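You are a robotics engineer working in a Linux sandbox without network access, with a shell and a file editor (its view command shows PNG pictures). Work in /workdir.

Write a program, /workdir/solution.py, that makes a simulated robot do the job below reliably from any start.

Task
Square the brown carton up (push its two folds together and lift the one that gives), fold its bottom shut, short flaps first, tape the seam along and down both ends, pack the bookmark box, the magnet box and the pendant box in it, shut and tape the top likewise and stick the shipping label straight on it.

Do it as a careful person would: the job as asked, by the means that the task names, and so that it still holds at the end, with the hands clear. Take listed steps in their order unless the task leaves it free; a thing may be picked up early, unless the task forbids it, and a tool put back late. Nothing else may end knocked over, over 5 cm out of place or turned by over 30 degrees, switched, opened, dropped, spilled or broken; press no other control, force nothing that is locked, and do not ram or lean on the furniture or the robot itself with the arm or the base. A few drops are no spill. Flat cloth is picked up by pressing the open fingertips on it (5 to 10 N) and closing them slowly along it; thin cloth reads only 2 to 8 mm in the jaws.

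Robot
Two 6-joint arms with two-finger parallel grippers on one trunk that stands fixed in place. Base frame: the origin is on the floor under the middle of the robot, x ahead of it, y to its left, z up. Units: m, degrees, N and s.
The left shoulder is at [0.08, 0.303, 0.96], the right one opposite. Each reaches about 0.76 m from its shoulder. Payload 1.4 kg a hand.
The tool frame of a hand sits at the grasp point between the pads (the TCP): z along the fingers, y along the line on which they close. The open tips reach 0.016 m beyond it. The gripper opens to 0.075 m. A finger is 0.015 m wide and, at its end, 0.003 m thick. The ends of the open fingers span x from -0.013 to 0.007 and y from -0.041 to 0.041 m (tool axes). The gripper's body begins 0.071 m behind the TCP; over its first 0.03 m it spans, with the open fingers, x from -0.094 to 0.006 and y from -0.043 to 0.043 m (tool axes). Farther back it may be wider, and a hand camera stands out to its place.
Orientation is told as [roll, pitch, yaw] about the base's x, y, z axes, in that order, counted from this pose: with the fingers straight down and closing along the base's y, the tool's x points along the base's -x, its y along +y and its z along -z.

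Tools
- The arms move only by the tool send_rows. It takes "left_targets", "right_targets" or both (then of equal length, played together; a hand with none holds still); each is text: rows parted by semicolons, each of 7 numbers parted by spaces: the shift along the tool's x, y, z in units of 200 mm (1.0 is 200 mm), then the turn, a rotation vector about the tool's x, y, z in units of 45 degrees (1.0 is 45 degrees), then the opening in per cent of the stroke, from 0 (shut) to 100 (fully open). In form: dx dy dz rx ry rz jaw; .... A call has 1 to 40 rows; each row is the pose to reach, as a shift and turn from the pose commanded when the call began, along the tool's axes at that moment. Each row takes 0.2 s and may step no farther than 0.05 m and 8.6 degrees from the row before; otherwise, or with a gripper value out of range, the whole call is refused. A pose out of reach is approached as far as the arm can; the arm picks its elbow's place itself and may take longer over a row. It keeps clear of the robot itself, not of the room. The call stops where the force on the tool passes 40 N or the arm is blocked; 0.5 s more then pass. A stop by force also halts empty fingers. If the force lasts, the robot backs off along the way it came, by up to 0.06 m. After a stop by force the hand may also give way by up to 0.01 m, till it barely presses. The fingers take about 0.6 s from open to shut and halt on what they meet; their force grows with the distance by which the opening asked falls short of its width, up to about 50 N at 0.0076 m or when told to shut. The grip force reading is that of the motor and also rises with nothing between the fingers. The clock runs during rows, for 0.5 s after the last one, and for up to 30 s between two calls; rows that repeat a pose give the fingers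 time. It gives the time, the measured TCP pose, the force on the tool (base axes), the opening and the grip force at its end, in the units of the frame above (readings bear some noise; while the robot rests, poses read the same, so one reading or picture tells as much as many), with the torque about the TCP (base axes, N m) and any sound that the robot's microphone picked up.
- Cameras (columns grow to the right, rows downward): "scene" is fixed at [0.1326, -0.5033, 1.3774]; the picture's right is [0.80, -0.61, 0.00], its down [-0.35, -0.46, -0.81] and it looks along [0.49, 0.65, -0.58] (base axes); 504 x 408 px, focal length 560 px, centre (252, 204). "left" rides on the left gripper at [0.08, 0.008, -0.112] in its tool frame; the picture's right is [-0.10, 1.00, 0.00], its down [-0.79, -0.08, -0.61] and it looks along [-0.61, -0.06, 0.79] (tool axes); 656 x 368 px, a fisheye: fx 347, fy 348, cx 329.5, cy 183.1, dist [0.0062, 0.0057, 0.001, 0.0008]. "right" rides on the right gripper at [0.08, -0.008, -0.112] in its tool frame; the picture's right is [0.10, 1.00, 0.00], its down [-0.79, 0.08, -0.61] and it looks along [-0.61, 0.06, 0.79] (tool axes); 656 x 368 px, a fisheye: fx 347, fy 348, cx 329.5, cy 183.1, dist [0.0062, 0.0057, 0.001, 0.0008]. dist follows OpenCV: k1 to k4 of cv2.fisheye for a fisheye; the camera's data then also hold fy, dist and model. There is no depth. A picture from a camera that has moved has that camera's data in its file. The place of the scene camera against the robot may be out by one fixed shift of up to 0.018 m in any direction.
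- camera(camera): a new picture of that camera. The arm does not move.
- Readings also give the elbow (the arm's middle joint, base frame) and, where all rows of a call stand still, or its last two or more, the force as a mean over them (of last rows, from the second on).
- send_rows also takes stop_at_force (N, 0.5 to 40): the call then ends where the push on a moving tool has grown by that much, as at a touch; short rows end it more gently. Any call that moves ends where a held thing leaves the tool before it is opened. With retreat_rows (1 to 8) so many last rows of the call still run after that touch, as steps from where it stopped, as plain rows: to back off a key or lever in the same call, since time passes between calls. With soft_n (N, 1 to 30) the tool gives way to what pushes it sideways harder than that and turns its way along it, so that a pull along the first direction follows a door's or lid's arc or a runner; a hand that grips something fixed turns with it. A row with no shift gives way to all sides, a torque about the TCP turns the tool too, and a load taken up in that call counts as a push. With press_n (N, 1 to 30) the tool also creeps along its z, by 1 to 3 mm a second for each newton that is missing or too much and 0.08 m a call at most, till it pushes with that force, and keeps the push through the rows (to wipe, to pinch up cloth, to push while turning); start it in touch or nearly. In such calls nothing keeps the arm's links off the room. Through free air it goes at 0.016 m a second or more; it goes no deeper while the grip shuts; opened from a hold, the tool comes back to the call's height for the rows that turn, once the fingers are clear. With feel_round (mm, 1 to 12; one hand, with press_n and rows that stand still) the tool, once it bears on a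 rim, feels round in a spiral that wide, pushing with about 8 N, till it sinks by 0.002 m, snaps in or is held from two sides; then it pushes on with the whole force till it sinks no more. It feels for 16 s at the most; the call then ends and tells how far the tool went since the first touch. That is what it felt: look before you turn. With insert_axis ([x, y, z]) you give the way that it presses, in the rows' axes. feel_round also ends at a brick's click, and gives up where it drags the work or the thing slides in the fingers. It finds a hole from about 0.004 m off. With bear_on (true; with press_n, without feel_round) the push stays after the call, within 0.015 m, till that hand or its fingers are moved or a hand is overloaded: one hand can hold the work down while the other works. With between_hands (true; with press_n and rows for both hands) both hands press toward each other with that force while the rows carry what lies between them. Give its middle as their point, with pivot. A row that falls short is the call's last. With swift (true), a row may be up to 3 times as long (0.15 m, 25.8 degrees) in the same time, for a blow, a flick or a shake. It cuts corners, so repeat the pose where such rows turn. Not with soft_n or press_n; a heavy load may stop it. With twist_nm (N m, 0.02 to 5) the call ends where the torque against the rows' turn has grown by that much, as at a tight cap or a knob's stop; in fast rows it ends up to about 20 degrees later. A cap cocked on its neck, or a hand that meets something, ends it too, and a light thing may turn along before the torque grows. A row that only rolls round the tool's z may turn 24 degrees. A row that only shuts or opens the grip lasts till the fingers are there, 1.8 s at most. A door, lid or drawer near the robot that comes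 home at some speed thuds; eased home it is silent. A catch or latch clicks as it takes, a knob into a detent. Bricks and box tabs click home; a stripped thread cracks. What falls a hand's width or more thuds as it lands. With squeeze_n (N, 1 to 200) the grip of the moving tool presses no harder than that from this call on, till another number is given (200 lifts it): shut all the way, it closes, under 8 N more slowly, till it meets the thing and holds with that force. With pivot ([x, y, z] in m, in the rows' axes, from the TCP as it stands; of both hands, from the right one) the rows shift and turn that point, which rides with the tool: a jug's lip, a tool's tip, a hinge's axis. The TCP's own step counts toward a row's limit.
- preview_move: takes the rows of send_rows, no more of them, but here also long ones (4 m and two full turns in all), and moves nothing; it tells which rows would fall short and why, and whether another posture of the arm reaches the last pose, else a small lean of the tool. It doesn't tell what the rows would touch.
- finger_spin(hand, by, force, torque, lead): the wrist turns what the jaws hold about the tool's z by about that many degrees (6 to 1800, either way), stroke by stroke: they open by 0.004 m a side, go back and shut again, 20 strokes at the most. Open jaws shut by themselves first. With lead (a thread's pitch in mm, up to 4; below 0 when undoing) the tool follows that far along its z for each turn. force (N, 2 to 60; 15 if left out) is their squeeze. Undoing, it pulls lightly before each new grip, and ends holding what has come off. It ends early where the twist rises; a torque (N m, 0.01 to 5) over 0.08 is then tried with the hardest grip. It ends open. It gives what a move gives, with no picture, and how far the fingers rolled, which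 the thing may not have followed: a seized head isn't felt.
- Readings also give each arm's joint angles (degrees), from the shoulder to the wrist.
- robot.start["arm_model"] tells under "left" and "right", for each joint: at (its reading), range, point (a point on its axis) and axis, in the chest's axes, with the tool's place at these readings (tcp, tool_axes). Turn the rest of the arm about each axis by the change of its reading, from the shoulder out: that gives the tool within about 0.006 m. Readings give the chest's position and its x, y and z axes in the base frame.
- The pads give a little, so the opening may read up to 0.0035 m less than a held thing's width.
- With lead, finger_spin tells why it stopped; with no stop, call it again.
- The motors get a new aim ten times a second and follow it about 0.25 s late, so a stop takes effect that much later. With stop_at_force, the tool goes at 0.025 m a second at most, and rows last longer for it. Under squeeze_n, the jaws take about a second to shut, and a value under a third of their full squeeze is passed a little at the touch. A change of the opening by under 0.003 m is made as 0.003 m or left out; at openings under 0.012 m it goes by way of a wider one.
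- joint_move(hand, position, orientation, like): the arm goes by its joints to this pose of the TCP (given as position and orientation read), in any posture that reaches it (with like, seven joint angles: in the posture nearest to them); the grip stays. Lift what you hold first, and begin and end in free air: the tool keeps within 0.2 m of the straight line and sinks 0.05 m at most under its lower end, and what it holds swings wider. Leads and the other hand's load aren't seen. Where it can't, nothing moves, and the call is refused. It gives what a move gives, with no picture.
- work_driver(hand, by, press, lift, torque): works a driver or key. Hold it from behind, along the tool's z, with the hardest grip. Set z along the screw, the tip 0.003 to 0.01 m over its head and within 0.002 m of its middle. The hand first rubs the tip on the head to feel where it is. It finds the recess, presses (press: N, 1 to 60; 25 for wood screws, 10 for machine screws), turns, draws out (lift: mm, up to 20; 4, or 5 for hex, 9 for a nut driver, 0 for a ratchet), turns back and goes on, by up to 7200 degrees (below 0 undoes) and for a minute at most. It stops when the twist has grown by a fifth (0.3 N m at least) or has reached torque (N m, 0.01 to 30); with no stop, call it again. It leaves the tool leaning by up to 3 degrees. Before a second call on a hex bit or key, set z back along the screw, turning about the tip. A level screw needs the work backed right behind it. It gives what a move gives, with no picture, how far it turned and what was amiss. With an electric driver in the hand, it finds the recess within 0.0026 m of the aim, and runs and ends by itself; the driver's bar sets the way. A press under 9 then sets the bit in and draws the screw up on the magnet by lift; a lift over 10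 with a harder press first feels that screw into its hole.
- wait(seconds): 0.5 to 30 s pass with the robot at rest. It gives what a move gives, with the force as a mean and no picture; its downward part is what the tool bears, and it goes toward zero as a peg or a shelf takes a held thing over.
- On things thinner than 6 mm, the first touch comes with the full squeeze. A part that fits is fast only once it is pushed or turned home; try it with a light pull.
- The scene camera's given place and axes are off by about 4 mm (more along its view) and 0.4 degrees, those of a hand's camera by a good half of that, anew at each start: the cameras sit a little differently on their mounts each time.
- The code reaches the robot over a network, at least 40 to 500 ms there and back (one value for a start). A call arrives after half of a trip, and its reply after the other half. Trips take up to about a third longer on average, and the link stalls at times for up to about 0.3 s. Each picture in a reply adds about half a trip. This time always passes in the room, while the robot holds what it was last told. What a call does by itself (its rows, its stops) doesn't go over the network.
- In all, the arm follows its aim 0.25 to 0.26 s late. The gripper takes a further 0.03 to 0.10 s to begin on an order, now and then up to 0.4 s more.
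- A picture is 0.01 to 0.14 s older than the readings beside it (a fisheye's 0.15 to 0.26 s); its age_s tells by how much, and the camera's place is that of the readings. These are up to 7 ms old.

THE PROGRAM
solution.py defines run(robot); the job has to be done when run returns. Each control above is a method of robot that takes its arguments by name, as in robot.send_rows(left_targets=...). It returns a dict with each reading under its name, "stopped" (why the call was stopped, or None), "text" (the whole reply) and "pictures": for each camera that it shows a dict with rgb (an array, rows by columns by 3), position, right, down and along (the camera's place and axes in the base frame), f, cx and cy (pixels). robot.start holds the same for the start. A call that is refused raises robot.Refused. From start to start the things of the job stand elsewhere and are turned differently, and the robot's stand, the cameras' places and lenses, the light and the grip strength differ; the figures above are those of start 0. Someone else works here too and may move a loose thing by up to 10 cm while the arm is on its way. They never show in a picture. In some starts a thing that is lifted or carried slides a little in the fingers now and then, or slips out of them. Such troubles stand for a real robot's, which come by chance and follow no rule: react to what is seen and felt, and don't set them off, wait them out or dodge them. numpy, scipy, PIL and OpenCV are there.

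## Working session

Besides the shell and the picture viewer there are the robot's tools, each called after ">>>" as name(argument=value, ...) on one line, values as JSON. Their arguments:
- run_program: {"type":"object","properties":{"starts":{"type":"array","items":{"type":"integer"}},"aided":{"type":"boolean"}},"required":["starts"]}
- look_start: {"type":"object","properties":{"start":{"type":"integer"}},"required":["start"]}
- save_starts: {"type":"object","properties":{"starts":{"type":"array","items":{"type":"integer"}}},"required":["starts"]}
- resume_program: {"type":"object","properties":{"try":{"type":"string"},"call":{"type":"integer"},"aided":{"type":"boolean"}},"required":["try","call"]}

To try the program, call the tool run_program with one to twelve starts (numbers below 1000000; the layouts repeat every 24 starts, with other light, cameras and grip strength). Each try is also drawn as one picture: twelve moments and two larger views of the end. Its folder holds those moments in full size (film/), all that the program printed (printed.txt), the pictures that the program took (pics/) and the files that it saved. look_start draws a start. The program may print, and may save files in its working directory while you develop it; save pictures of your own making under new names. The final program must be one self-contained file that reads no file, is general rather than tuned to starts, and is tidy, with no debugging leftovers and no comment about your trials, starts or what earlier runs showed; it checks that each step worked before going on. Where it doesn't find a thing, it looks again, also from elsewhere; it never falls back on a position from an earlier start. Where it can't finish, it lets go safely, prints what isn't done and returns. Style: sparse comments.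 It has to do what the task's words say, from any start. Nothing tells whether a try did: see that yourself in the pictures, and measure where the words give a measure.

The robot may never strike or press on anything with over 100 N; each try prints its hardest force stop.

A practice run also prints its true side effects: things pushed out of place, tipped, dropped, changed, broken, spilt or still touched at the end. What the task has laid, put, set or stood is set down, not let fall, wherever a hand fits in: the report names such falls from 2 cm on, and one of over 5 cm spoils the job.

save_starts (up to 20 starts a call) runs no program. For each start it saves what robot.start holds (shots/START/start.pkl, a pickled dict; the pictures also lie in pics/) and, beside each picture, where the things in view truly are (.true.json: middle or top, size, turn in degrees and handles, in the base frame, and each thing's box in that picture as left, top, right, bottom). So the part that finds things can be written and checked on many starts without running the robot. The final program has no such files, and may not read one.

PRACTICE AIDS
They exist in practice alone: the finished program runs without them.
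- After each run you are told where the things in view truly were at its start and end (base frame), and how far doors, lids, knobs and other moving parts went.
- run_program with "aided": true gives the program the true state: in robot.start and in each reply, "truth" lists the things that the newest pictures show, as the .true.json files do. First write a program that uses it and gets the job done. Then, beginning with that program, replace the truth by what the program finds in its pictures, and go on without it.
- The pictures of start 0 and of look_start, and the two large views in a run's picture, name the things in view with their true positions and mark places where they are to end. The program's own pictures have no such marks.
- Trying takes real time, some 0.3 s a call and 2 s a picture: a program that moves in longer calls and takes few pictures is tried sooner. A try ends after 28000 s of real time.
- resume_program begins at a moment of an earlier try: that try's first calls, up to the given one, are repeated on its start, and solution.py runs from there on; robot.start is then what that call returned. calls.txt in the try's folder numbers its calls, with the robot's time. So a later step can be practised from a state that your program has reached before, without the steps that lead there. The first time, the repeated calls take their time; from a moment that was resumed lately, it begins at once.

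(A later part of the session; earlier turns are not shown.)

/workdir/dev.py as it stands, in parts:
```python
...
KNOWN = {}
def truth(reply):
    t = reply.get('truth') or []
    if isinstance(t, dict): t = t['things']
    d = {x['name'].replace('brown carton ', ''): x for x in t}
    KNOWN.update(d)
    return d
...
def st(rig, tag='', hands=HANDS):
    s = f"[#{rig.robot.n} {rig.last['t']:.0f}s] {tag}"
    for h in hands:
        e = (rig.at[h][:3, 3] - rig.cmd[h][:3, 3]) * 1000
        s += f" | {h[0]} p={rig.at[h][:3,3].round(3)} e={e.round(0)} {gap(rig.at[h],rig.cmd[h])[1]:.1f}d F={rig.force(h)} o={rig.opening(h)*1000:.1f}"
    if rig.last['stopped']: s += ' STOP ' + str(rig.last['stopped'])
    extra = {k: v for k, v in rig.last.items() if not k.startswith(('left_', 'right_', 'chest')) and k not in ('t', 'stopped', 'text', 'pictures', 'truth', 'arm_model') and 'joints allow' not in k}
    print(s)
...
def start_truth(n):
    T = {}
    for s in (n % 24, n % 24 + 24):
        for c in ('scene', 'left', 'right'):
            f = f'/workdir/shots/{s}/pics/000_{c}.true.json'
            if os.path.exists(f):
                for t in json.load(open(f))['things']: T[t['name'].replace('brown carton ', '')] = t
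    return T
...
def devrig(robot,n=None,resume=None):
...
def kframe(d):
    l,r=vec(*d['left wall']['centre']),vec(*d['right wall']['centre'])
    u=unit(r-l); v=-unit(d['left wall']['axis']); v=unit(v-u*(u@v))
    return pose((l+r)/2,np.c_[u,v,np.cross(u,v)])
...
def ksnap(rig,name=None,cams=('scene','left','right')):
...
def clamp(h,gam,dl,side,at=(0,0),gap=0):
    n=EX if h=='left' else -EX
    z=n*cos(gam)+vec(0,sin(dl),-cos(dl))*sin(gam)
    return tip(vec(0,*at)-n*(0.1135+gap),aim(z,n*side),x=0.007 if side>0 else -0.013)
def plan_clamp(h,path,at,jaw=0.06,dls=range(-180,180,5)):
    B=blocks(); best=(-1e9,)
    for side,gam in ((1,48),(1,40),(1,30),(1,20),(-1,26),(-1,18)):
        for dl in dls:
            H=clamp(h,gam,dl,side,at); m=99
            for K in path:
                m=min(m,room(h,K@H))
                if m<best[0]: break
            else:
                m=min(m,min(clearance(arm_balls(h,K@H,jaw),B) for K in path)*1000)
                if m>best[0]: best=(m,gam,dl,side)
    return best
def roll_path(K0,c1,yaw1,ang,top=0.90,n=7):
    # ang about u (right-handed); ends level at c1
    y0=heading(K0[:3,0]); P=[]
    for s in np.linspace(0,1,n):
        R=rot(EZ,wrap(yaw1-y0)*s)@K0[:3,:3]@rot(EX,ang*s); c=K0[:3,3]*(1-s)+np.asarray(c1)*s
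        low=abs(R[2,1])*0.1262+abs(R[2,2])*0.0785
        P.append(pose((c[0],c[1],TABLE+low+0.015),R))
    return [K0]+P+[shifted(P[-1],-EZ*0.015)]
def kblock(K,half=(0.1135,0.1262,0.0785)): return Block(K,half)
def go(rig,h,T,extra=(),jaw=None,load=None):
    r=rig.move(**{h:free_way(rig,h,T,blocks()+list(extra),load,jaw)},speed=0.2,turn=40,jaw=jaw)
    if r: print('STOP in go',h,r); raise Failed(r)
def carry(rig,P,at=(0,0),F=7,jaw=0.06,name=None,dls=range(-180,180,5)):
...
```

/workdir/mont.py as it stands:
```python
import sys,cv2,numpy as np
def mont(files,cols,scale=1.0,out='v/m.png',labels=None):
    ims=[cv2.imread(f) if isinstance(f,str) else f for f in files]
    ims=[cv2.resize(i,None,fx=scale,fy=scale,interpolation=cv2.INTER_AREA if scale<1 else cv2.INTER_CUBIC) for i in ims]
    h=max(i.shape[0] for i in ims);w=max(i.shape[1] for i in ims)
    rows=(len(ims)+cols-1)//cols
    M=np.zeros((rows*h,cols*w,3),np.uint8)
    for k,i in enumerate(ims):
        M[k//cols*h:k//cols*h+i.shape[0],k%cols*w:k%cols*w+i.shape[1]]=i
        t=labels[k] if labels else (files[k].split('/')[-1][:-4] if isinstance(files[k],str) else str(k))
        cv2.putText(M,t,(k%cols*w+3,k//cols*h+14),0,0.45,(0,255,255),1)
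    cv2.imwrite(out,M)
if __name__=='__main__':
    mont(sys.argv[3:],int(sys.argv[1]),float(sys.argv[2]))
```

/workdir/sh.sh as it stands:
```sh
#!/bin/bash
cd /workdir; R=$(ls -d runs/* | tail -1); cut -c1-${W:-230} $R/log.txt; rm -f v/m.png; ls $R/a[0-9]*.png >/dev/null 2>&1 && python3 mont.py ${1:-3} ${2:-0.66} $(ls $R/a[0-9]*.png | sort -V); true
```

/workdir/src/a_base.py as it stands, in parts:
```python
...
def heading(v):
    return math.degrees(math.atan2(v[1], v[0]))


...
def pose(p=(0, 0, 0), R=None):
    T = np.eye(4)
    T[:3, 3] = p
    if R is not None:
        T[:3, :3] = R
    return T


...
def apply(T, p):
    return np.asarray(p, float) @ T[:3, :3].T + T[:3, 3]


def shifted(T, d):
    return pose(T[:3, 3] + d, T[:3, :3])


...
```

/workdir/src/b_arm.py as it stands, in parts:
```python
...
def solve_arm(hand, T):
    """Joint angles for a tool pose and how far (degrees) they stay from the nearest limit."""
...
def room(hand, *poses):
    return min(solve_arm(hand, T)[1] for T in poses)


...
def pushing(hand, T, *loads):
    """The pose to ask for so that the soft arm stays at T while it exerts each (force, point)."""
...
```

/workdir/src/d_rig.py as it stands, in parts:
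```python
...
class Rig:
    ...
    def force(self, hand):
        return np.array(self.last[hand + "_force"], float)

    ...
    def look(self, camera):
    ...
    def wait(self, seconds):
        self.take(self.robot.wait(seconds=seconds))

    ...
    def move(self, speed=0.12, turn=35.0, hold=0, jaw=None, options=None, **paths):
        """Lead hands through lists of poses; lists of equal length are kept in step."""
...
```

>>> resume_program(try="027_start1", call=48, aided=true)

```text
start 1: the program ran to its end; ended at 90 s after 16 calls; force stops 0; side effects: order back is still touched; picture: runs/028_start1/film.png
truly, at the start (base frame, m): brown carton middle [0.359, -0.075, 0.742], turned -83.0 degrees; bookmark box middle [0.398, 0.344, 0.751], turned 74.0 degrees; brown carton inside top [0.315, -0.081, 0.818], turned -83.0 degrees; magnet box middle [0.403, 0.149, 0.755], turned -177.0 degrees; pendant box middle [0.579, -0.071, 0.757], turned 59.0 degrees; shipping label middle [0.54, 0.128, 0.815], turned -110.0 degrees; brown carton left bottom flap middle [0.27, -0.051, 0.748], turned to 0.0 degrees (shut 90.0, open 0.0); brown carton left wall middle [0.354, -0.04, 0.748], turned to 2.0 degrees (shut 90.0, open 0.0); brown carton front bottom flap middle [0.271, -0.087, 0.742], turned to 0.0 degrees (shut 90.0, open 0.0); brown carton back wall middle [0.378, -0.224, 0.751], turned to 178.0 degrees (shut 90.0, open 0.0); brown carton back bottom flap middle [0.29, -0.235, 0.751], turned to 0.0 degrees (shut 90.0, open 0.0); brown carton left top flap middle [0.439, -0.03, 0.748], turned to 0.0 degrees (shut 90.0, open 0.0); brown carton front top flap middle [0.447, -0.064, 0.742], turned to 0.0 degrees (shut 90.0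, open 0.0); brown carton right bottom flap middle [0.298, -0.27, 0.744], turned to -0.0 degrees (shut 90.0, open 0.0); brown carton right wall middle [0.383, -0.259, 0.744], turned to 2.0 degrees (shut 90.0, open 0.0); brown carton back top flap middle [0.466, -0.212, 0.751], turned to 0.0 degrees (shut 90.0, open 0.0)
truly, at the end (base frame, m): brown carton middle [0.37, -0.122, 0.742], turned -100.0 degrees; bookmark box middle [0.398, 0.344, 0.751], turned 74.0 degrees; pendant box middle [0.579, -0.071, 0.757], turned 59.0 degrees; shipping label middle [0.54, 0.128, 0.815], turned -110.0 degrees; brown carton left wall middle [0.392, -0.002, 0.818], turned to 97.4 degrees (shut 90.0, open 0.0); brown carton right wall middle [0.352, -0.222, 0.818], turned to 97.4 degrees (shut 90.0, open 0.0); brown carton left top flap middle [0.475, -0.018, 0.818], turned to 1.3 degrees (shut 90.0, open 0.0); brown carton back wall middle [0.374, -0.102, 0.894], turned to 82.6 degrees (shut 90.0, open 0.0); brown carton right top flap middle [0.436, -0.237, 0.818], turned to -0.0 degrees (shut 90.0, open 0.0); brown carton right bottom flap middle [0.268, -0.207, 0.818], turned to -0.0 degrees (shut 90.0, open 0.0); brown carton left bottom flap middle [0.308, 0.013, 0.818], turned to -0.0 degrees (shut 90.0, open 0.0); brown carton back top flap middle [0.461, -0.118, 0.894], turned to 0.0 degrees (shut 90.0, open 0.0); brown carton back bottom flap middle [0.286, -0.087, 0.894], turned to 0.0 degrees (shut 90.0, open 0.0); brown carton front top flap middle [0.458, -0.137, 0.743], turned to 1.2 degrees (shut 90.0, open 0.0); brown carton front bottom flap middle [0.283, -0.106, 0.742], turned to 0.2 degrees (shut 90.0, open 0.0); label feeder middle [0.564, 0.119, 0.777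], turned -110.0 degrees
truly, parts that move: brown carton left bottom flap turns from 90 (shut) to 0 (open) degrees: 0 at the start, 0 to 0 on the way, -0 at the end; brown carton left wall turns from 90 (shut) to 0 (open) degrees: 2 at the start, 2 to 135 on the way, 97.4 at the end; brown carton front bottom flap turns from 90 (shut) to 0 (open) degrees: 0 at the start, 0 to 0.2 on the way, 0.2 at the end; brown carton back wall turns from 90 (shut) to 0 (open) degrees: 178 at the start, 45 to 178 on the way, 82.6 at the end; brown carton back bottom flap turns from 90 (shut) to 0 (open) degrees: 0 at the start, 0 to 0 on the way, 0 at the end; brown carton left top flap turns from 90 (shut) to 0 (open) degrees: 0 at the start, 0 to 2.1 on the way, 1.3 at the end; brown carton front top flap turns from 90 (shut) to 0 (open) degrees: 0 at the start, 0 to 1.3 on the way, 1.2 at the end; brown carton right bottom flap turns from 90 (shut) to 0 (open) degrees: -0 at the start, -0 to -0 on the way, -0 at the end
```

```bash
cd /workdir; W=230 ./sh.sh 4 0.5
```

```text
[#51 83s] carried | l p=[0.418 0.037 0.847] e=[ 8.  8. -4.] 3.8d F=[ 2.2  5.9 -2.4] o=75.0 | r p=[ 0.365 -0.22   0.853] e=[ 5. -4. -1.] 2.3d F=[-1.6 -5.1 -1.1] o=75.0
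    K (array([ 0.392, -0.094,  0.825]), 'u', array([-0.2 , -0.98, -0.06]), 'v', array([ 0.98, -0.2 , -0.  ])) lW=95
     want [ 0.392 -0.094  0.834] [ 0.99 -0.17  0.  ]
      left [array([-112.,  -22.,  -16.]), array([-117.,   16.,   51.])]
      right [array([114., -17.,  -2.]), array([109.,  22.,  66.])]
[#55 85s] carried | l p=[0.417 0.032 0.878] e=[ 5.  5. -4.] 2.2d F=[ 0.3  2.  -0.9] o=75.0 | r p=[ 0.364 -0.221  0.884] e=[ 2. -3. -3.] 1.4d F=[-0.3 -2.  -0.2] o=75.0
    K (array([ 0.382, -0.096,  0.842]), 'u', array([-0.21, -0.95, -0.21]), 'v', array([ 0.98, -0.22,  0.  ])) lW=104
     want [ 0.388 -0.095  0.863] [ 0.95 -0.16 -0.26]
      left [array([-111.,  -24.,  -12.]), array([-125.,   30.,   43.])]
      right [array([106., -15.,  33.]), array([91., 40., 87.])]
[#59 88s] carried | l p=[0.415 0.03  0.899] e=[ 3.  4. -4.] 2.0d F=[-0.2  2.9 -1.1] o=75.0 | r p=[ 0.365 -0.221  0.907] e=[ 0. -1. -2.] 0.7d F=[-1.  -2.2 -0.6] o=75.0
    K (array([ 0.383, -0.102,  0.84 ]), 'u', array([-0.23, -0.95, -0.2 ]), 'v', array([ 0.97, -0.24,  0.  ])) lW=107
     want [ 0.385 -0.096  0.886] [ 0.85 -0.15 -0.5 ]
      left [array([-120.,  -36.,   19.]), array([-131.,   31.,   58.])]
      right [array([ 95., -22.,  64.]), array([ 82.,  45., 101.])]
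[#63 90s] carried | l p=[0.413 0.024 0.914] e=[ 2.  0. -0.] 1.2d F=[-1.8 -0.5  0.6] o=75.0 | r p=[ 0.366 -0.223  0.92 ] e=[-0. -1. -1.] 0.8d F=[-2.5  0.1  0.3] o=75.0
    K (array([ 0.372, -0.112,  0.818]), 'u', array([-0.18, -0.98,  0.  ]), 'v', array([ 0.98, -0.18, -0.  ])) lW=97
     want [ 0.381 -0.097  0.9  ] [ 0.7  -0.12 -0.71]
      left [array([-122.,  -23.,   90.]), array([-121.,   52.,  112.])]
      right [array([ 94., -23.,  88.]), array([ 93.,  53., 108.])]
```

View /workdir/v/m.png

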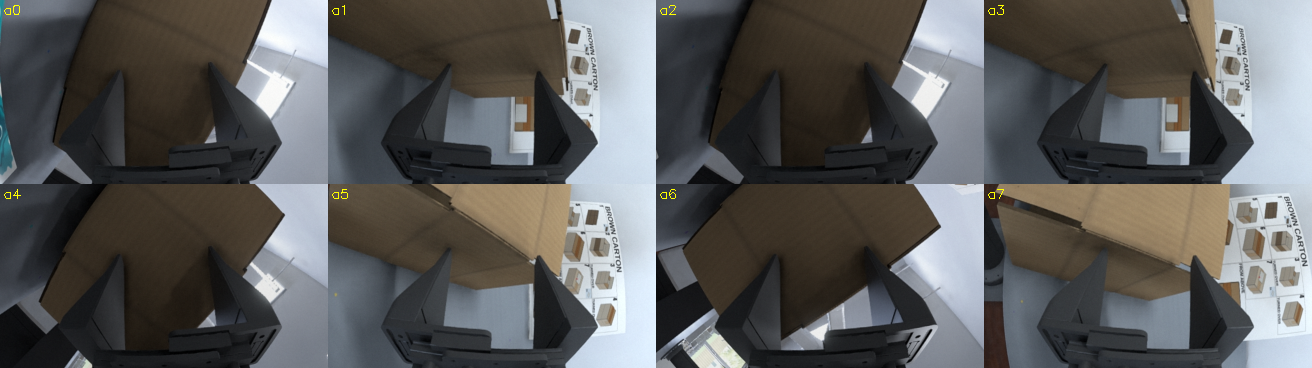

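```bash
cd /workdir; cat > solution.py <<'E'
import sys; sys.path.insert(0,'/workdir')
from dev import *
def run(robot):
    rig=devrig(robot,1,('027_start1',48))
    K0=pose((0.392,-0.094,0.819),rot(EZ,-99.8)); P=roll_path(K0,(0.37,-0.1,0),-100,-90)
    H={'left':(26,60,-1),'right':(40,60,1)}
    ps=lambda h,K,g=0:K@clamp(h,*H[h],(0,0.015),g)
    def pr(h,K,F):
        n=K[:3,0]*(1 if h=='left' else -1); T=ps(h,K); return pushing(h,T,(n*F+EZ*0.6,apply(T,(0,0,0.016))))
    for i,K in enumerate(P):
        rig.move(**{h:[pr(h,K,15)] for h in HANDS},speed=0.05,turn=25,hold=1); st(rig,'carried'); Kt=ksnap(rig,f'a{i}')
        print('     want',K[:3,3].round(3),K[:3,1].round(2),*[[ (apply(inv(Kt)@rig.at[h],(x,y,0.016))*1000).round(0) for y in (-0.039,0.039) for x in ((0.007,) if H[h][2]>0 else (-0.013,))] for h in HANDS])
    rig.move(**{h:[ps(h,P[-1],0.002),ps(h,P[-1],0.025)] for h in HANDS},speed=0.04); ksnap(rig,'a20')
E
```

```text
(no output)
```

>>> resume_program(try="027_start1", call=48, aided=true)

```text
start 1: the program ran to its end; ended at 99 s after 20 calls; force stops 0; side effects: order back is still touched; order left top is still touched; order right top is still touched; picture: runs/029_start1/film.png
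truly, at the start (base frame, m): brown carton middle [0.359, -0.075, 0.742], turned -83.0 degrees; bookmark box middle [0.398, 0.344, 0.751], turned 74.0 degrees; brown carton inside top [0.315, -0.081, 0.818], turned -83.0 degrees; magnet box middle [0.403, 0.149, 0.755], turned -177.0 degrees; pendant box middle [0.579, -0.071, 0.757], turned 59.0 degrees; shipping label middle [0.54, 0.128, 0.815], turned -110.0 degrees; brown carton left bottom flap middle [0.27, -0.051, 0.748], turned to 0.0 degrees (shut 90.0, open 0.0); brown carton left wall middle [0.354, -0.04, 0.748], turned to 2.0 degrees (shut 90.0, open 0.0); brown carton front bottom flap middle [0.271, -0.087, 0.742], turned to 0.0 degrees (shut 90.0, open 0.0); brown carton back wall middle [0.378, -0.224, 0.751], turned to 178.0 degrees (shut 90.0, open 0.0); brown carton back bottom flap middle [0.29, -0.235, 0.751], turned to 0.0 degrees (shut 90.0, open 0.0); brown carton left top flap middle [0.439, -0.03, 0.748], turned to 0.0 degrees (shut 90.0, open 0.0); brown carton front top flap middle [0.447, -0.064, 0.742], turned to 0.0 degrees (shut 90.0, open 0.0); brown carton right bottom flap middle [0.298, -0.27, 0.744], turned to -0.0 degrees (shut 90.0, open 0.0); brown carton right wall middle [0.383, -0.259, 0.744], turned to 2.0 degrees (shut 90.0, open 0.0); brown carton back top flap middle [0.466, -0.212, 0.751], turned to 0.0 degrees (shut 90.0, open 0.0)
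truly, at the end (base frame, m): brown carton middle [0.353, -0.118, 0.746], turned -104.0 degrees; bookmark box middle [0.398, 0.344, 0.751], turned 74.0 degrees; magnet box middle [0.403, 0.149, 0.755], turned -177.0 degrees; pendant box middle [0.579, -0.071, 0.757], turned 59.0 degrees; shipping label middle [0.54, 0.128, 0.815], turned -110.0 degrees; brown carton left wall middle [0.39, -0.001, 0.822], turned to 98.0 degrees (shut 90.0, open 0.0); brown carton right top flap middle [0.413, -0.246, 0.816], turned to -12.5 degrees (shut 90.0, open 0.0); brown carton right wall middle [0.334, -0.218, 0.822], turned to 98.0 degrees (shut 90.0, open 0.0); brown carton left top flap middle [0.472, -0.022, 0.815], turned to 0.3 degrees (shut 90.0, open 0.0); brown carton back wall middle [0.371, -0.101, 0.898], turned to 82.0 degrees (shut 90.0, open 0.0); brown carton left bottom flap middle [0.308, 0.02, 0.828], turned to -0.0 degrees (shut 90.0, open 0.0); brown carton back top flap middle [0.456, -0.123, 0.89], turned to 0.0 degrees (shut 90.0, open 0.0); brown carton right bottom flap middle [0.252, -0.197, 0.829], turned to -0.0 degrees (shut 90.0, open 0.0); brown carton back bottom flap middle [0.285, -0.079, 0.905], turned to 0.1 degrees (shut 90.0, open 0.0); brown carton front top flap middle [0.439, -0.14, 0.742], turned to 4.7 degrees (shut 90.0, open 0.0); label feeder middle [0.564, 0.119, 0.777], turned -110.0 degrees
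truly, parts that move: brown carton left bottom flap turns from 90 (shut) to 0 (open) degrees: 0 at the start, 0 to 0 on the way, -0 at the end; brown carton left wall turns from 90 (shut) to 0 (open) degrees: 2 at the start, 2 to 121.2 on the way, 98 at the end; brown carton front bottom flap turns from 90 (shut) to 0 (open) degrees: 0 at the start, 0 to 0.8 on the way, 0.8 at the end; brown carton back wall turns from 90 (shut) to 0 (open) degrees: 178 at the start, 58.8 to 178 on the way, 82 at the end; brown carton back bottom flap turns from 90 (shut) to 0 (open) degrees: 0 at the start, 0 to 0.1 on the way, 0.1 at the end; brown carton left top flap turns from 90 (shut) to 0 (open) degrees: 0 at the start, 0 to 1.4 on the way, 0.3 at the end; brown carton front top flap turns from 90 (shut) to 0 (open) degrees: 0 at the start, 0 to 5.3 on the way, 4.7 at the end; brown carton right bottom flap turns from 90 (shut) to 0 (open) degrees: -0 at the start, -0 to -0 on the way, -0 at the end
```

```bash
cd /workdir; sed -i 's/array(//g; s/)//g' $(ls -d runs/* | tail -1)/log.txt; W=200 ./sh.sh 5 0.5
```

```text
[#49 83s] carried | l p=[0.417 0.036 0.834] e=[ 19.  17. -11.] 8.3d F=[ 3.  15.6 -0.1] o=75.0 | r p=[ 0.363 -0.219  0.839] e=[ 11. -10.  -6.] 5.5d F=[ -2.7 -14.3  -1.2] o=75.0
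    K ([ 0.392, -0.093,  0.819], 'u', [-0.2 , -0.98,  0.  ], 'v', [ 0.98, -0.2 ,  0.  ] lW=91
     want [ 0.392 -0.094  0.819] [ 0.99 -0.17  0.  ] [[-110.,  -24.,  -17.], [-111.,   15.,   51.]] [[113., -19., -16.], [112.,  20.,  52.]]
[#51 84s] carried | l p=[0.419 0.035 0.849] e=[ 22.  16. -10.] 8.3d F=[ 4.1 11.6 -1.7] o=75.0 | r p=[ 0.363 -0.219  0.854] e=[ 11. -10.  -6.] 5.3d F=[ -2.4 -11.3  -0.9] o=75.0
    K ([ 0.391, -0.094,  0.827], 'u', [-0.22, -0.97, -0.06], 'v', [ 0.97, -0.22,  0.02] lW=96
     want [ 0.392 -0.094  0.834] [ 0.99 -0.17  0.  ] [[-109.,  -23.,  -16.], [-116.,   15.,   51.]] [[113., -16.,  -2.], [106.,  23.,  65.]]
[#53 86s] carried | l p=[0.419 0.025 0.892] e=[19.  8.  2.] 6.4d F=[5.5 7.  0.5] o=75.0 | r p=[ 0.358 -0.215  0.888] e=[ 3. -4. -5.] 2.2d F=[-2.6 -9.4  1. ] o=75.0
    K ([ 0.377, -0.098,  0.849], 'u', [-0.3 , -0.91, -0.28], 'v', [ 0.95, -0.31, -0.  ] lW=113
     want [ 0.388 -0.095  0.863] [ 0.95 -0.16 -0.26] [[-106.,  -26.,  -13.], [-129.,   23.,   43.]] [[97., -9., 37.], [74., 45., 88.]]
[#55 88s] carried | l p=[0.406 0.017 0.909] e=[ 4.  2. -5.] 1.6d F=[ 0.2  0.6 -1.1] o=75.0 | r p=[ 0.359 -0.214  0.916] e=[-0. -1. -1.] 0.5d F=[-0.4 -2.4 -0.4] o=75.0
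    K ([ 0.365, -0.105,  0.859], 'u', [-0.29, -0.88, -0.37], 'v', [ 0.95, -0.31, -0.  ] lW=121
     want [ 0.385 -0.096  0.886] [ 0.85 -0.15 -0.5 ] [[-110.,  -33.,   -7.], [-131.,   32.,   30.]] [[74., -5., 67.], [50., 62., 99.]]
[#57 90s] carried | l p=[0.404 0.013 0.924] e=[ 0. -0. -1.] 0.5d F=[-1.6  0.4 -0.7] o=75.0 | r p=[ 0.363 -0.215  0.932] e=[-1.  0.  2.] 0.4d F=[-1.6  1.1 -0.1] o=75.0
    K ([ 0.354, -0.116,  0.819], 'u', [-0.25, -0.97,  0.  ], 'v', [ 0.97, -0.25, -0.  ] lW=92
     want [ 0.381 -0.097  0.9  ] [ 0.7  -0.12 -0.71] [[-117.,  -22.,  100.], [-118.,   53.,  123.]] [[ 79.,  -5., 101.], [ 74.,  71., 120.]]
[#59 92s] carried | l p=[0.403 0.012 0.926] e=[-1.  1.  0.] 0.7d F=[-2.6 -0.7  1. ] o=75.0 | r p=[ 0.367 -0.218  0.933] e=[-0. -0.  1.] 0.2d F=[-1.4  0.6  0. ] o=75.0
    K ([ 0.354, -0.116,  0.819], 'u', [-0.25, -0.97,  0.  ], 'v', [ 0.97, -0.25, -0.  ] lW=92
     want [ 0.377 -0.098  0.904] [ 0.49 -0.09 -0.87] [[-116.,  -22.,  113.], [-117.,   56.,  115.]] [[ 82.,  -2., 111.], [ 76.,  76., 110.]]
[#61 94s] carried | l p=[0.405 0.011 0.916] e=[0. 1. 1.] 0.7d F=[-2.9 -1.   0.1] o=75.0 | r p=[ 0.37  -0.219  0.923] e=[-0.  0.  2.] 0.8d F=[-1.2  1.4  0.5] o=75.0
    K ([ 0.354, -0.116,  0.819], 'u', [-0.25, -0.97,  0.  ], 'v', [ 0.97, -0.25, -0.  ] lW=92
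     want [ 0.374 -0.099  0.897] [ 0.25 -0.04 -0.97] [[-115.,  -18.,  113.], [-116.,   58.,   95.]] [[ 83.,   2., 111.], [77., 77., 91.]]
[#63 96s] carried | l p=[0.411 0.006 0.912] e=[ 6. -3. 17.] 4.9d F=[ 0.9  5.9 10.5] o=74.6 | r p=[ 0.383 -0.22   0.921] e=[11.  2. 22.] 7.4d F=[-0.2 -6.6 14.3] o=74.6
    K ([ 0.358, -0.115,  0.821], 'u', [-0.25, -0.97,  0.  ], 'v', [ 0.97, -0.25, -0.05] kt=10 ft=3 lW=93
     want [ 0.37  -0.1    0.881] [ 0. -0. -1.] [[-112.,  -16.,  116.], [-111.,   55.,   85.]] [[ 80.,   8., 118.], [75., 79., 85.]]
[#65 97s] carried | l p=[0.416 0.004 0.908] e=[12. -4. 28.] 7.8d F=[ 3.2 10.9 17.2] o=74.5 | r p=[ 0.387 -0.22   0.918] e=[16.  1. 34.] 10.8d F=[ -1.6 -11.7  22. ] o=74.1
    K ([ 0.361, -0.116,  0.823], 'u', [-0.25, -0.97,  0.  ], 'v', [ 0.96, -0.25, -0.09] kt=9 ft=5 lW=93
     want [ 0.37  -0.1    0.866] [ 0. -0. -1.] [[-113.,  -18.,  110.], [-111.,   55.,   83.]] [[ 80.,   5., 114.], [75., 77., 84.]]
    K ([ 0.362, -0.11 ,  0.822], 'u', [-0.25, -0.97,  0.  ], 'v', [ 0.97, -0.25, -0.08] ft=5 lW=98 rt=-12
```

View /workdir/v/m.png

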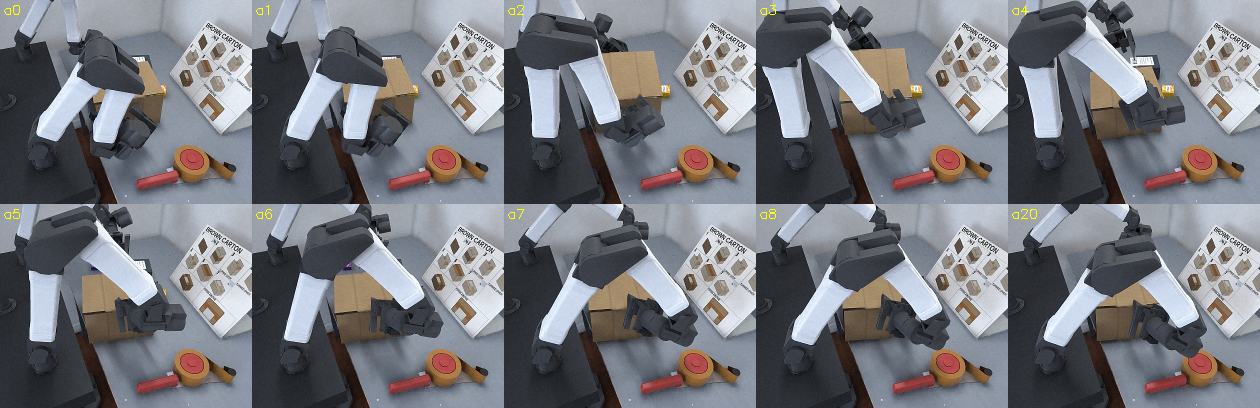

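```bash
cd /workdir; cat > solution.py <<'E'
import sys; sys.path.insert(0,'/workdir')
from dev import *
def run(robot):
    rig=devrig(robot,1,('027_start1',44))
    for H in ({'left':(26,60,-1),'right':(26,60,-1)},{'left':(40,60,1),'right':(20,60,1)},{'left':(26,60,-1),'right':(40,60,1)}):
        K0=ksnap(rig); K0=pose(K0[:3,3],rot(EZ,heading(K0[:3,0])))
        ps=lambda h,K,g=0:K@clamp(h,*H[h],(0,0.005),g)
        def pr(h,K,F):
            n=K[:3,0]*(1 if h=='left' else -1); T=ps(h,K); return pushing(h,T,(n*F+EZ*0.6,apply(T,(0,0,0.016))))
        print(H,[room(h,ps(h,K0),ps(h,K0,0.025)) for h in HANDS])
        try:
            for h in HANDS: go(rig,h,ps(h,K0,0.025),[kblock(K0)],0.075)
        except Failed as e: print(e); continue
        rig.move(**{h:[ps(h,K0,0.002),pr(h,K0,8)] for h in HANDS},speed=0.04,hold=2)
        for dz in (0.02,0):
            K=shifted(K0,EZ*dz)
            rig.move(**{h:[pr(h,K,8)] for h in HANDS},speed=0.05,turn=25,hold=1); st(rig,'carried'); Kt=ksnap(rig)
        rig.move(**{h:[ps(h,K0,0.002),ps(h,K0,0.03)] for h in HANDS},speed=0.04)
E
python3 - <<'E'
from dev import *
K0=pose((0.392,-0.094,0.819),rot(EZ,-99.8))
for h,H in (('right',(26,60,-1)),('right',(20,60,1)),('left',(40,60,1))):
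    print(h,H,solve_arm(h,K0@clamp(h,*H,(0,0.005),0.02)))
E
```

```text
right (26, 60, -1) (array([ -16.7583,   35.4   ,  165.1868,  -71.3042,   20.2541, -100.0771]), 9.813234057353725)
right (20, 60, 1) (array([-22.4483,  45.3087, 137.8327, -29.0986,  10.9643,  54.8562]), 8.964277710536336)
left (40, 60, 1) (array([ 14.3187,  45.8172, 135.889 , -64.1262,  43.9615,  93.2531]), 23.873800621419747)
```

>>> resume_program(try="027_start1", call=44, aided=true)

```text
start 1: the program ran to its end; ended at 124 s after 27 calls; force stops 0; side effects: none; picture: runs/030_start1/film.png
truly, at the start (base frame, m): brown carton middle [0.359, -0.075, 0.742], turned -83.0 degrees; bookmark box middle [0.398, 0.344, 0.751], turned 74.0 degrees; brown carton inside top [0.315, -0.081, 0.818], turned -83.0 degrees; magnet box middle [0.403, 0.149, 0.755], turned -177.0 degrees; pendant box middle [0.579, -0.071, 0.757], turned 59.0 degrees; shipping label middle [0.54, 0.128, 0.815], turned -110.0 degrees; brown carton left bottom flap middle [0.27, -0.051, 0.748], turned to 0.0 degrees (shut 90.0, open 0.0); brown carton left wall middle [0.354, -0.04, 0.748], turned to 2.0 degrees (shut 90.0, open 0.0); brown carton front bottom flap middle [0.271, -0.087, 0.742], turned to 0.0 degrees (shut 90.0, open 0.0); brown carton back wall middle [0.378, -0.224, 0.751], turned to 178.0 degrees (shut 90.0, open 0.0); brown carton back bottom flap middle [0.29, -0.235, 0.751], turned to 0.0 degrees (shut 90.0, open 0.0); brown carton left top flap middle [0.439, -0.03, 0.748], turned to 0.0 degrees (shut 90.0, open 0.0); brown carton front top flap middle [0.447, -0.064, 0.742], turned to 0.0 degrees (shut 90.0, open 0.0); brown carton right bottom flap middle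 [0.298, -0.27, 0.744], turned to -0.0 degrees (shut 90.0, open 0.0); brown carton right wall middle [0.383, -0.259, 0.744], turned to 2.0 degrees (shut 90.0, open 0.0); brown carton back top flap middle [0.466, -0.212, 0.751], turned to 0.0 degrees (shut 90.0, open 0.0)
truly, at the end (base frame, m): brown carton middle [0.396, -0.098, 0.742], turned -101.0 degrees; magnet box middle [0.414, 0.148, 0.755], turned -179.0 degrees; pendant box middle [0.579, -0.071, 0.757], turned 59.0 degrees; shipping label middle [0.54, 0.128, 0.815], turned -110.0 degrees; brown carton left wall middle [0.418, 0.013, 0.819], turned to 91.1 degrees (shut 90.0, open 0.0); brown carton right wall middle [0.375, -0.207, 0.819], turned to 91.1 degrees (shut 90.0, open 0.0); brown carton right bottom flap middle [0.291, -0.19, 0.819], turned to -0.0 degrees (shut 90.0, open 0.0); brown carton left top flap middle [0.501, -0.004, 0.819], turned to 1.3 degrees (shut 90.0, open 0.0); brown carton left bottom flap middle [0.334, 0.029, 0.819], turned to -0.0 degrees (shut 90.0, open 0.0); brown carton right top flap middle [0.458, -0.223, 0.819], turned to -0.0 degrees (shut 90.0, open 0.0); label feeder middle [0.564, 0.119, 0.777], turned -110.0 degrees; brown carton back wall middle [0.396, -0.095, 0.895], turned to 88.9 degrees (shut 90.0, open 0.0); brown carton back top flap middle [0.484, -0.112, 0.895], turned to 0.0 degrees (shut 90.0, open 0.0); brown carton back bottom flap middle [0.309, -0.078, 0.895], turned to 0.0 degrees (shut 90.0, open 0.0); brown carton front bottom flap middle [0.309, -0.081, 0.742], turned to 0.3 degrees (shut 90.0, open 0.0); red tape gun middle [0.442, -0.443, 0.769], turned -9.0 degrees
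truly, parts that move: brown carton left bottom flap turns from 90 (shut) to 0 (open) degrees: 0 at the start, 0 to 0 on the way, -0 at the end; brown carton left wall turns from 90 (shut) to 0 (open) degrees: 2 at the start, 2 to 135 on the way, 91.1 at the end; brown carton front bottom flap turns from 90 (shut) to 0 (open) degrees: 0 at the start, 0 to 0.3 on the way, 0.3 at the end; brown carton back wall turns from 90 (shut) to 0 (open) degrees: 178 at the start, 45 to 178 on the way, 88.9 at the end; brown carton back bottom flap turns from 90 (shut) to 0 (open) degrees: 0 at the start, 0 to 0 on the way, 0 at the end; brown carton left top flap turns from 90 (shut) to 0 (open) degrees: 0 at the start, 0 to 2.1 on the way, 1.3 at the end; brown carton front top flap turns from 90 (shut) to 0 (open) degrees: 0 at the start, 0 to 0.6 on the way, 0.6 at the end; brown carton right bottom flap turns from 90 (shut) to 0 (open) degrees: -0 at the start, -0 to -0 on the way, -0 at the end
```

```bash
cd /workdir; sed -i 's/array(//g; s/)//g' $(ls -d runs/* | tail -1)/log.txt; W=200 ./sh.sh 5 0.5
```

```text
    K ([ 0.392, -0.094,  0.819], 'u', [-0.17, -0.99,  0.  ], 'v', [ 0.99, -0.17,  0.  ] lW=92
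{'left': (26, 60, -1, 'right': (26, 60, -1} [14.371217369980457, 3.2351452036308217]
[#49 85s] carried | l p=[0.417 0.035 0.843] e=[ 9.  9. -7.] 4.1d F=[ 2.6  6.4 -2.8] o=75.0 | r p=[ 0.373 -0.225  0.845] e=[  7. -10.  -3.] 4.1d F=[-0.5 -5.6 -2.8] o=75.0
    K ([ 0.394, -0.096,  0.838], 'u', [-0.17, -0.99,  0.01], 'v', [ 0.99, -0.17,  0.01] lW=90
[#51 87s] carried | l p=[0.417 0.036 0.823] e=[ 9.  9. -6.] 4.2d F=[0.3 7.7 2.1] o=75.0 | r p=[ 0.373 -0.225  0.824] e=[  6. -10.  -4.] 3.9d F=[-2.  -6.8  3.2] o=75.0
    K ([ 0.394, -0.096,  0.819], 'u', [-0.17, -0.99,  0.  ], 'v', [ 0.99, -0.17, -0.  ] lW=90
    K ([ 0.394, -0.096,  0.819], 'u', [-0.17, -0.99,  0.  ], 'v', [ 0.99, -0.17,  0.  ] lW=90
{'left': (40, 60, 1, 'right': (20, 60, 1} [22.23852284471603, 8.44892604160431]
[#58 106s] carried | l p=[0.413 0.033 0.847] e=[10.  6. -6.] 4.1d F=[ 3.1 11.2 -1.7] o=75.0 | r p=[ 0.373 -0.226  0.844] e=[ 2. -4. -2.] 1.4d F=[-0.4 -8.7 -1. ] o=74.8
    K ([ 0.395, -0.097,  0.828], 'u', [-0.15, -0.99,  0.08], 'v', [ 0.99, -0.15,  0.  ] lW=84
[#60 108s] carried | l p=[0.419 0.033 0.837] e=[16.  7.  5.] 5.1d F=[-1.1 13.5  9.2] o=74.5 | r p=[ 0.372 -0.226  0.825] e=[ 2. -4. -0.] 1.6d F=[ -2.5 -11.1   1. ] o=74.8
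    K ([ 0.395, -0.097,  0.819], 'u', [-0.17, -0.99,  0.  ], 'v', [ 0.99, -0.17, -0.  ] lW=90
    K ([ 0.395, -0.097,  0.819], 'u', [-0.17, -0.99,  0.  ], 'v', [ 0.99, -0.17,  0.  ] lW=90
{'left': (26, 60, -1, 'right': (40, 60, 1} [14.605495819863847, 14.34095967779777]
[#67 120s] carried | l p=[0.422 0.032 0.844] e=[11. 10. -6.] 4.2d F=[ 2.9  6.4 -1.8] o=75.0 | r p=[ 0.37  -0.224  0.847] e=[ 7. -6. -4.] 3.0d F=[-1.7 -7.7 -1.3] o=75.0
    K ([ 0.396, -0.097,  0.828], 'u', [-0.19, -0.98, -0.08], 'v', [ 0.98, -0.19,  0.01] lW=96
[#69 122s] carried | l p=[0.422 0.033 0.824] e=[11. 11. -6.] 4.7d F=[1.1 8.9 0. ] o=75.0 | r p=[ 0.369 -0.224  0.829] e=[ 6. -6. -3.] 3.0d F=[-2.2 -9.4  1.5] o=75.0
    K ([ 0.396, -0.097,  0.819], 'u', [-0.19, -0.98,  0.  ], 'v', [ 0.98, -0.19,  0.  ] lW=91
```

```bash
cd /workdir
sed -i 's/for side,gam in ((1,48),(1,40),(1,30),(1,20),(-1,26),(-1,18)):/for side,gam in ((1,20),(1,12),(-1,30),(-1,26),(-1,18)):/' dev.py
python3 - <<'E'
from dev import *
KNOWN.update(start_truth(1)); KNOWN['red tape gun']=dict(centre=[0.442,-0.443,0.769],size=[0.307,0.125,0.058],yaw=-9)
K0=pose((0.392,-0.094,0.819),rot(EZ,-99.8))
for c,y in (((0.37,-0.1,0),-100),((0.40,-0.08,0),-100),((0.40,-0.1,0),-95),((0.43,-0.08,0),-100),((0.40,-0.06,0),-90)):
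    P=roll_path(K0,c,y,-90)
    print(c,y,[np.round(plan_clamp(h,P,(0,0.01),0.075,range(30,120,5)),1) for h in HANDS])
E
```

```text
(0.37, -0.1, 0) -100 [array([15.8, 30. , 60. , -1. ]), array([ 3.8, 30. , 55. , -1. ])]
(0.4, -0.08, 0) -100 [array([14.1, 18. , 60. , -1. ]), array([ 3.8, 30. , 55. , -1. ])]
(0.4, -0.1, 0) -95 [array([19.2, 26. , 55. , -1. ]), array([-0.1, 26. , 60. , -1. ])]
(0.43, -0.08, 0) -100 [array([ 8.6, 18. , 65. , -1. ]), array([ 3.8, 30. , 55. , -1. ])]
(0.4, -0.06, 0) -90 [array([22.5, 30. , 55. , -1. ]), array([-0.1, 26. , 60. , -1. ])]
```

```bash
cd /workdir; cat > solution.py <<'E'
import sys; sys.path.insert(0,'/workdir')
from dev import *
def run(robot):
    rig=devrig(robot,1,('027_start1',44))
    K=ksnap(rig)
    K=carry(rig,roll_path(K,(0.39,-0.1,0),-100,-90),at=(0,0.01),name='a1',jaw=0.075,dls=range(30,120,5),F=8)
E
```

```text
(no output)
```

>>> resume_program(try="027_start1", call=44, aided=true)

```text
start 1: the program ran to its end; ended at 92 s after 11 calls; force stops 0; side effects: order back top is still touched; picture: runs/031_start1/film.png
truly, at the start (base frame, m): brown carton middle [0.359, -0.075, 0.742], turned -83.0 degrees; bookmark box middle [0.398, 0.344, 0.751], turned 74.0 degrees; brown carton inside top [0.315, -0.081, 0.818], turned -83.0 degrees; magnet box middle [0.403, 0.149, 0.755], turned -177.0 degrees; pendant box middle [0.579, -0.071, 0.757], turned 59.0 degrees; shipping label middle [0.54, 0.128, 0.815], turned -110.0 degrees; brown carton left bottom flap middle [0.27, -0.051, 0.748], turned to 0.0 degrees (shut 90.0, open 0.0); brown carton left wall middle [0.354, -0.04, 0.748], turned to 2.0 degrees (shut 90.0, open 0.0); brown carton front bottom flap middle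 [0.271, -0.087, 0.742], turned to 0.0 degrees (shut 90.0, open 0.0); brown carton back wall middle [0.378, -0.224, 0.751], turned to 178.0 degrees (shut 90.0, open 0.0); brown carton back bottom flap middle [0.29, -0.235, 0.751], turned to 0.0 degrees (shut 90.0, open 0.0); brown carton left top flap middle [0.439, -0.03, 0.748], turned to 0.0 degrees (shut 90.0, open 0.0); brown carton front top flap middle [0.447, -0.064, 0.742], turned to 0.0 degrees (shut 90.0, open 0.0); brown carton right bottom flap middle [0.298, -0.27, 0.744], turned to -0.0 degrees (shut 90.0, open 0.0); brown carton right wall middle [0.383, -0.259, 0.744], turned to 2.0 degrees (shut 90.0, open 0.0); brown carton back top flap middle [0.466, -0.212, 0.751], turned to 0.0 degrees (shut 90.0, open 0.0)
truly, at the end (base frame, m): brown carton middle [0.378, -0.125, 0.746], turned -104.0 degrees; bookmark box middle [0.398, 0.344, 0.751], turned 74.0 degrees; brown carton inside top [0.341, -0.116, 0.827], turned -104.0 degrees; magnet box middle [0.403, 0.149, 0.755], turned -177.0 degrees; shipping label middle [0.54, 0.128, 0.815], turned -110.0 degrees; brown carton left wall middle [0.413, -0.013, 0.823], turned to 94.3 degrees (shut 90.0, open 0.0); brown carton left bottom flap middle [0.331, 0.008, 0.83], turned to -0.0 degrees (shut 90.0, open 0.0); brown carton back wall middle [0.394, -0.118, 0.899], turned to 85.7 degrees (shut 90.0, open 0.0); brown carton right wall middle [0.358, -0.23, 0.823], turned to 94.3 degrees (shut 90.0, open 0.0); brown carton right top flap middle [0.44, -0.251, 0.815], turned to 0.0 degrees (shut 90.0, open 0.0); brown carton left top flap middle [0.495, -0.034, 0.815], turned to 0.4 degrees (shut 90.0, open 0.0); brown carton back top flap middle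 [0.478, -0.139, 0.883], turned to 11.4 degrees (shut 90.0, open 0.0); brown carton right bottom flap middle [0.276, -0.209, 0.83], turned to -0.0 degrees (shut 90.0, open 0.0); brown carton back bottom flap middle [0.308, -0.096, 0.907], turned to 0.1 degrees (shut 90.0, open 0.0); label feeder middle [0.564, 0.119, 0.777], turned -110.0 degrees; brown carton front bottom flap middle [0.292, -0.103, 0.755], turned to 1.3 degrees (shut 90.0, open 0.0)
truly, parts that move: brown carton left bottom flap turns from 90 (shut) to 0 (open) degrees: 0 at the start, 0 to 0 on the way, -0 at the end; brown carton left wall turns from 90 (shut) to 0 (open) degrees: 2 at the start, 2 to 112.4 on the way, 94.3 at the end; brown carton front bottom flap turns from 90 (shut) to 0 (open) degrees: 0 at the start, 0 to 1.3 on the way, 1.3 at the end; brown carton back wall turns from 90 (shut) to 0 (open) degrees: 178 at the start, 67.6 to 178 on the way, 85.7 at the end; brown carton back bottom flap turns from 90 (shut) to 0 (open) degrees: 0 at the start, 0 to 0.1 on the way, 0.1 at the end; brown carton left top flap turns from 90 (shut) to 0 (open) degrees: 0 at the start, 0 to 1.3 on the way, 0.4 at the end; brown carton front top flap turns from 90 (shut) to 0 (open) degrees: 0 at the start, 0 to 0 on the way, 0 at the end; brown carton right bottom flap turns from 90 (shut) to 0 (open) degrees: -0 at the start, -0 to -0 on the way, -0 at the end
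```

```bash
cd /workdir; sed -i 's/array(//g; s/)//g' $(ls -d runs/* | tail -1)/log.txt; W=200 ./sh.sh 4 0.6
```

```text
    K ([ 0.392, -0.094,  0.819], 'u', [-0.17, -0.99,  0.  ], 'v', [ 0.99, -0.17,  0.  ] lW=92
   clamp left [15.4 26.  60.  -1. ]
   clamp right [ 3.9 30.  55.  -1. ]
[#48 84s] clamped | l p=[0.417 0.036 0.829] e=[ 9.  9. -5.] 3.6d F=[0.  7.3 0.2] o=75.0 | r p=[ 0.37  -0.223  0.83 ] e=[  4. -10.  -4.] 3.8d F=[-1.9 -9.1  2.4] o=75.0
    K ([ 0.393, -0.095,  0.819], 'u', [-0.17, -0.99,  0.  ], 'v', [ 0.99, -0.17, -0.  ] lW=90
[#50 87s] carried | l p=[0.419 0.023 0.91 ] e=[ 3.  1. -2.] 1.7d F=[-3.   2.2 -0.4] o=75.0 | r p=[ 0.374 -0.22   0.912] e=[-1. -2. -2.] 1.4d F=[-2.6 -0.4  0.1] o=75.0
    K ([ 0.385, -0.112,  0.843], 'u', [-0.24, -0.95, -0.22], 'v', [ 0.97, -0.24, -0.03] lW=112
[#52 90s] carried | l p=[0.416 0.027 0.879] e=[-4.  9.  7.] 3.3d F=[-0.5 12.4  7.7] o=75.0 | r p=[ 0.393 -0.205  0.917] e=[12. 18. 45.] 13.5d F=[ 0.1 -6.3 28.5] o=73.6
    K ([ 0.381, -0.11 ,  0.817], 'u', [-0.25, -0.97,  0.  ], 'v', [ 0.97, -0.25,  0.  ] kt=10 lW=101
    K ([ 0.385, -0.122,  0.823], 'u', [-0.25, -0.97,  0.  ], 'v', [ 0.97, -0.24, -0.09] kt=11 lW=94
```

View /workdir/v/m.png

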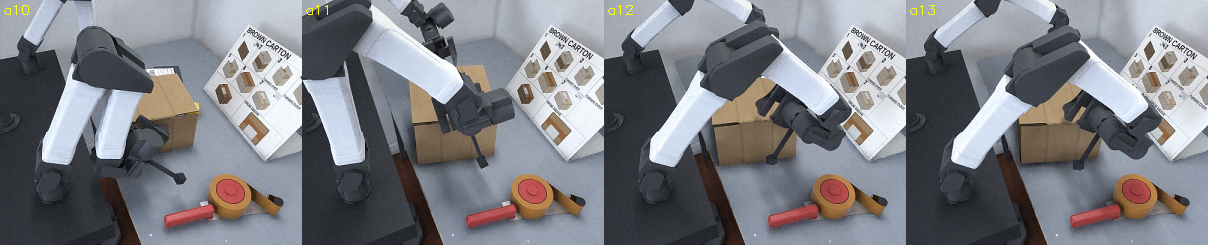

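```bash
cd /workdir; cat > solution.py <<'E'
import sys; sys.path.insert(0,'/workdir')
from dev import *
def kq(rig):
    d={}
    for c in ('scene','left','right'):
        rig.look(c); d.update(truth(rig.seen))
        if 'left wall' in d and 'right wall' in d: return kframe(d)
def run(robot):
    rig=devrig(robot,1,('027_start1',44))
    def cl(gam,dl,spin,jaw,g):
        n=-EX; z=n*cos(gam)+vec(0,sin(dl),-cos(dl))*sin(gam); R=aim(z,n)@rot(EZ,spin)
        c=max([vec(x,s*(jaw/2+0.003),0.016) for x in (0.007,-0.013) for s in (-1,1)],key=lambda c:(R@c)@n)
        p=vec(0,0,0.0)-n*(0.1135+g)-R@vec(-0.003,0,0.016)
        return pose(p-n*((R@(c-vec(-0.003,0,0.016)))@n),R)
    first=True
    for gam,dl,spin,jaw,F in ((26,40,180,.075,8),(30,40,180,.075,8),(22,40,180,.075,8),(30,40,180,0,8),(26,30,0,.075,8),(30,30,0,.075,8),(34,30,0,.075,8),(40,30,0,.075,8),(40,30,0,0,8),(55,30,0,0,8),(25,30,90,0,8),(40,30,90,0,8),(60,10,90,0,8)):
        K0=kq(rig); K0=pose(K0[:3,3],rot(EZ,heading(K0[:3,0])))
        ps=lambda h,K,g=0:K@(clamp(h,22,60,-1,(0,0.0),g) if h=='left' else cl(gam,dl,spin,jaw,g))
        def pr(h,K,F):
            n=K[:3,0]*(1 if h=='left' else -1); T=ps(h,K); return pushing(h,T,(n*F+EZ*0.6,apply(T,(0,0,0.016))))
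        r=room('right',ps('right',K0),ps('right',K0,0.025))
        if r<4 and spin==90: spin=-90; r=room('right',ps('right',K0),ps('right',K0,0.025))
        if r<4: print(gam,dl,spin,'room',r); continue
        try:
            if first: go(rig,'left',ps('left',K0,0.025),[kblock(K0)],0.075); first=False
            go(rig,'right',ps('right',K0,0.025),[kblock(K0)],jaw)
        except Failed as e: print(gam,e); continue
        rig.move(**{h:[ps(h,K0,0.002),pr(h,K0,F)] for h in HANDS},speed=0.04,hold=2)
        rig.move(**{h:[pr(h,shifted(K0,EZ*0.02),F)] for h in HANDS},speed=0.05,hold=1); K=kq(rig); f=rig.force('right')
        rig.wait(2); K2=kq(rig)
        print(gam,dl,spin,jaw,F,'ends',[np.round([1000*(apply(k,(s*0.11,0,0))[2]-0.819) for s in (-1,1)]) for k in (K,K2)],f)
        rig.move(**{h:[pr(h,K0,F),ps(h,K0,0.002),ps(h,K0,0.025)] for h in HANDS},speed=0.04)
E
```

```text
(no output)
```

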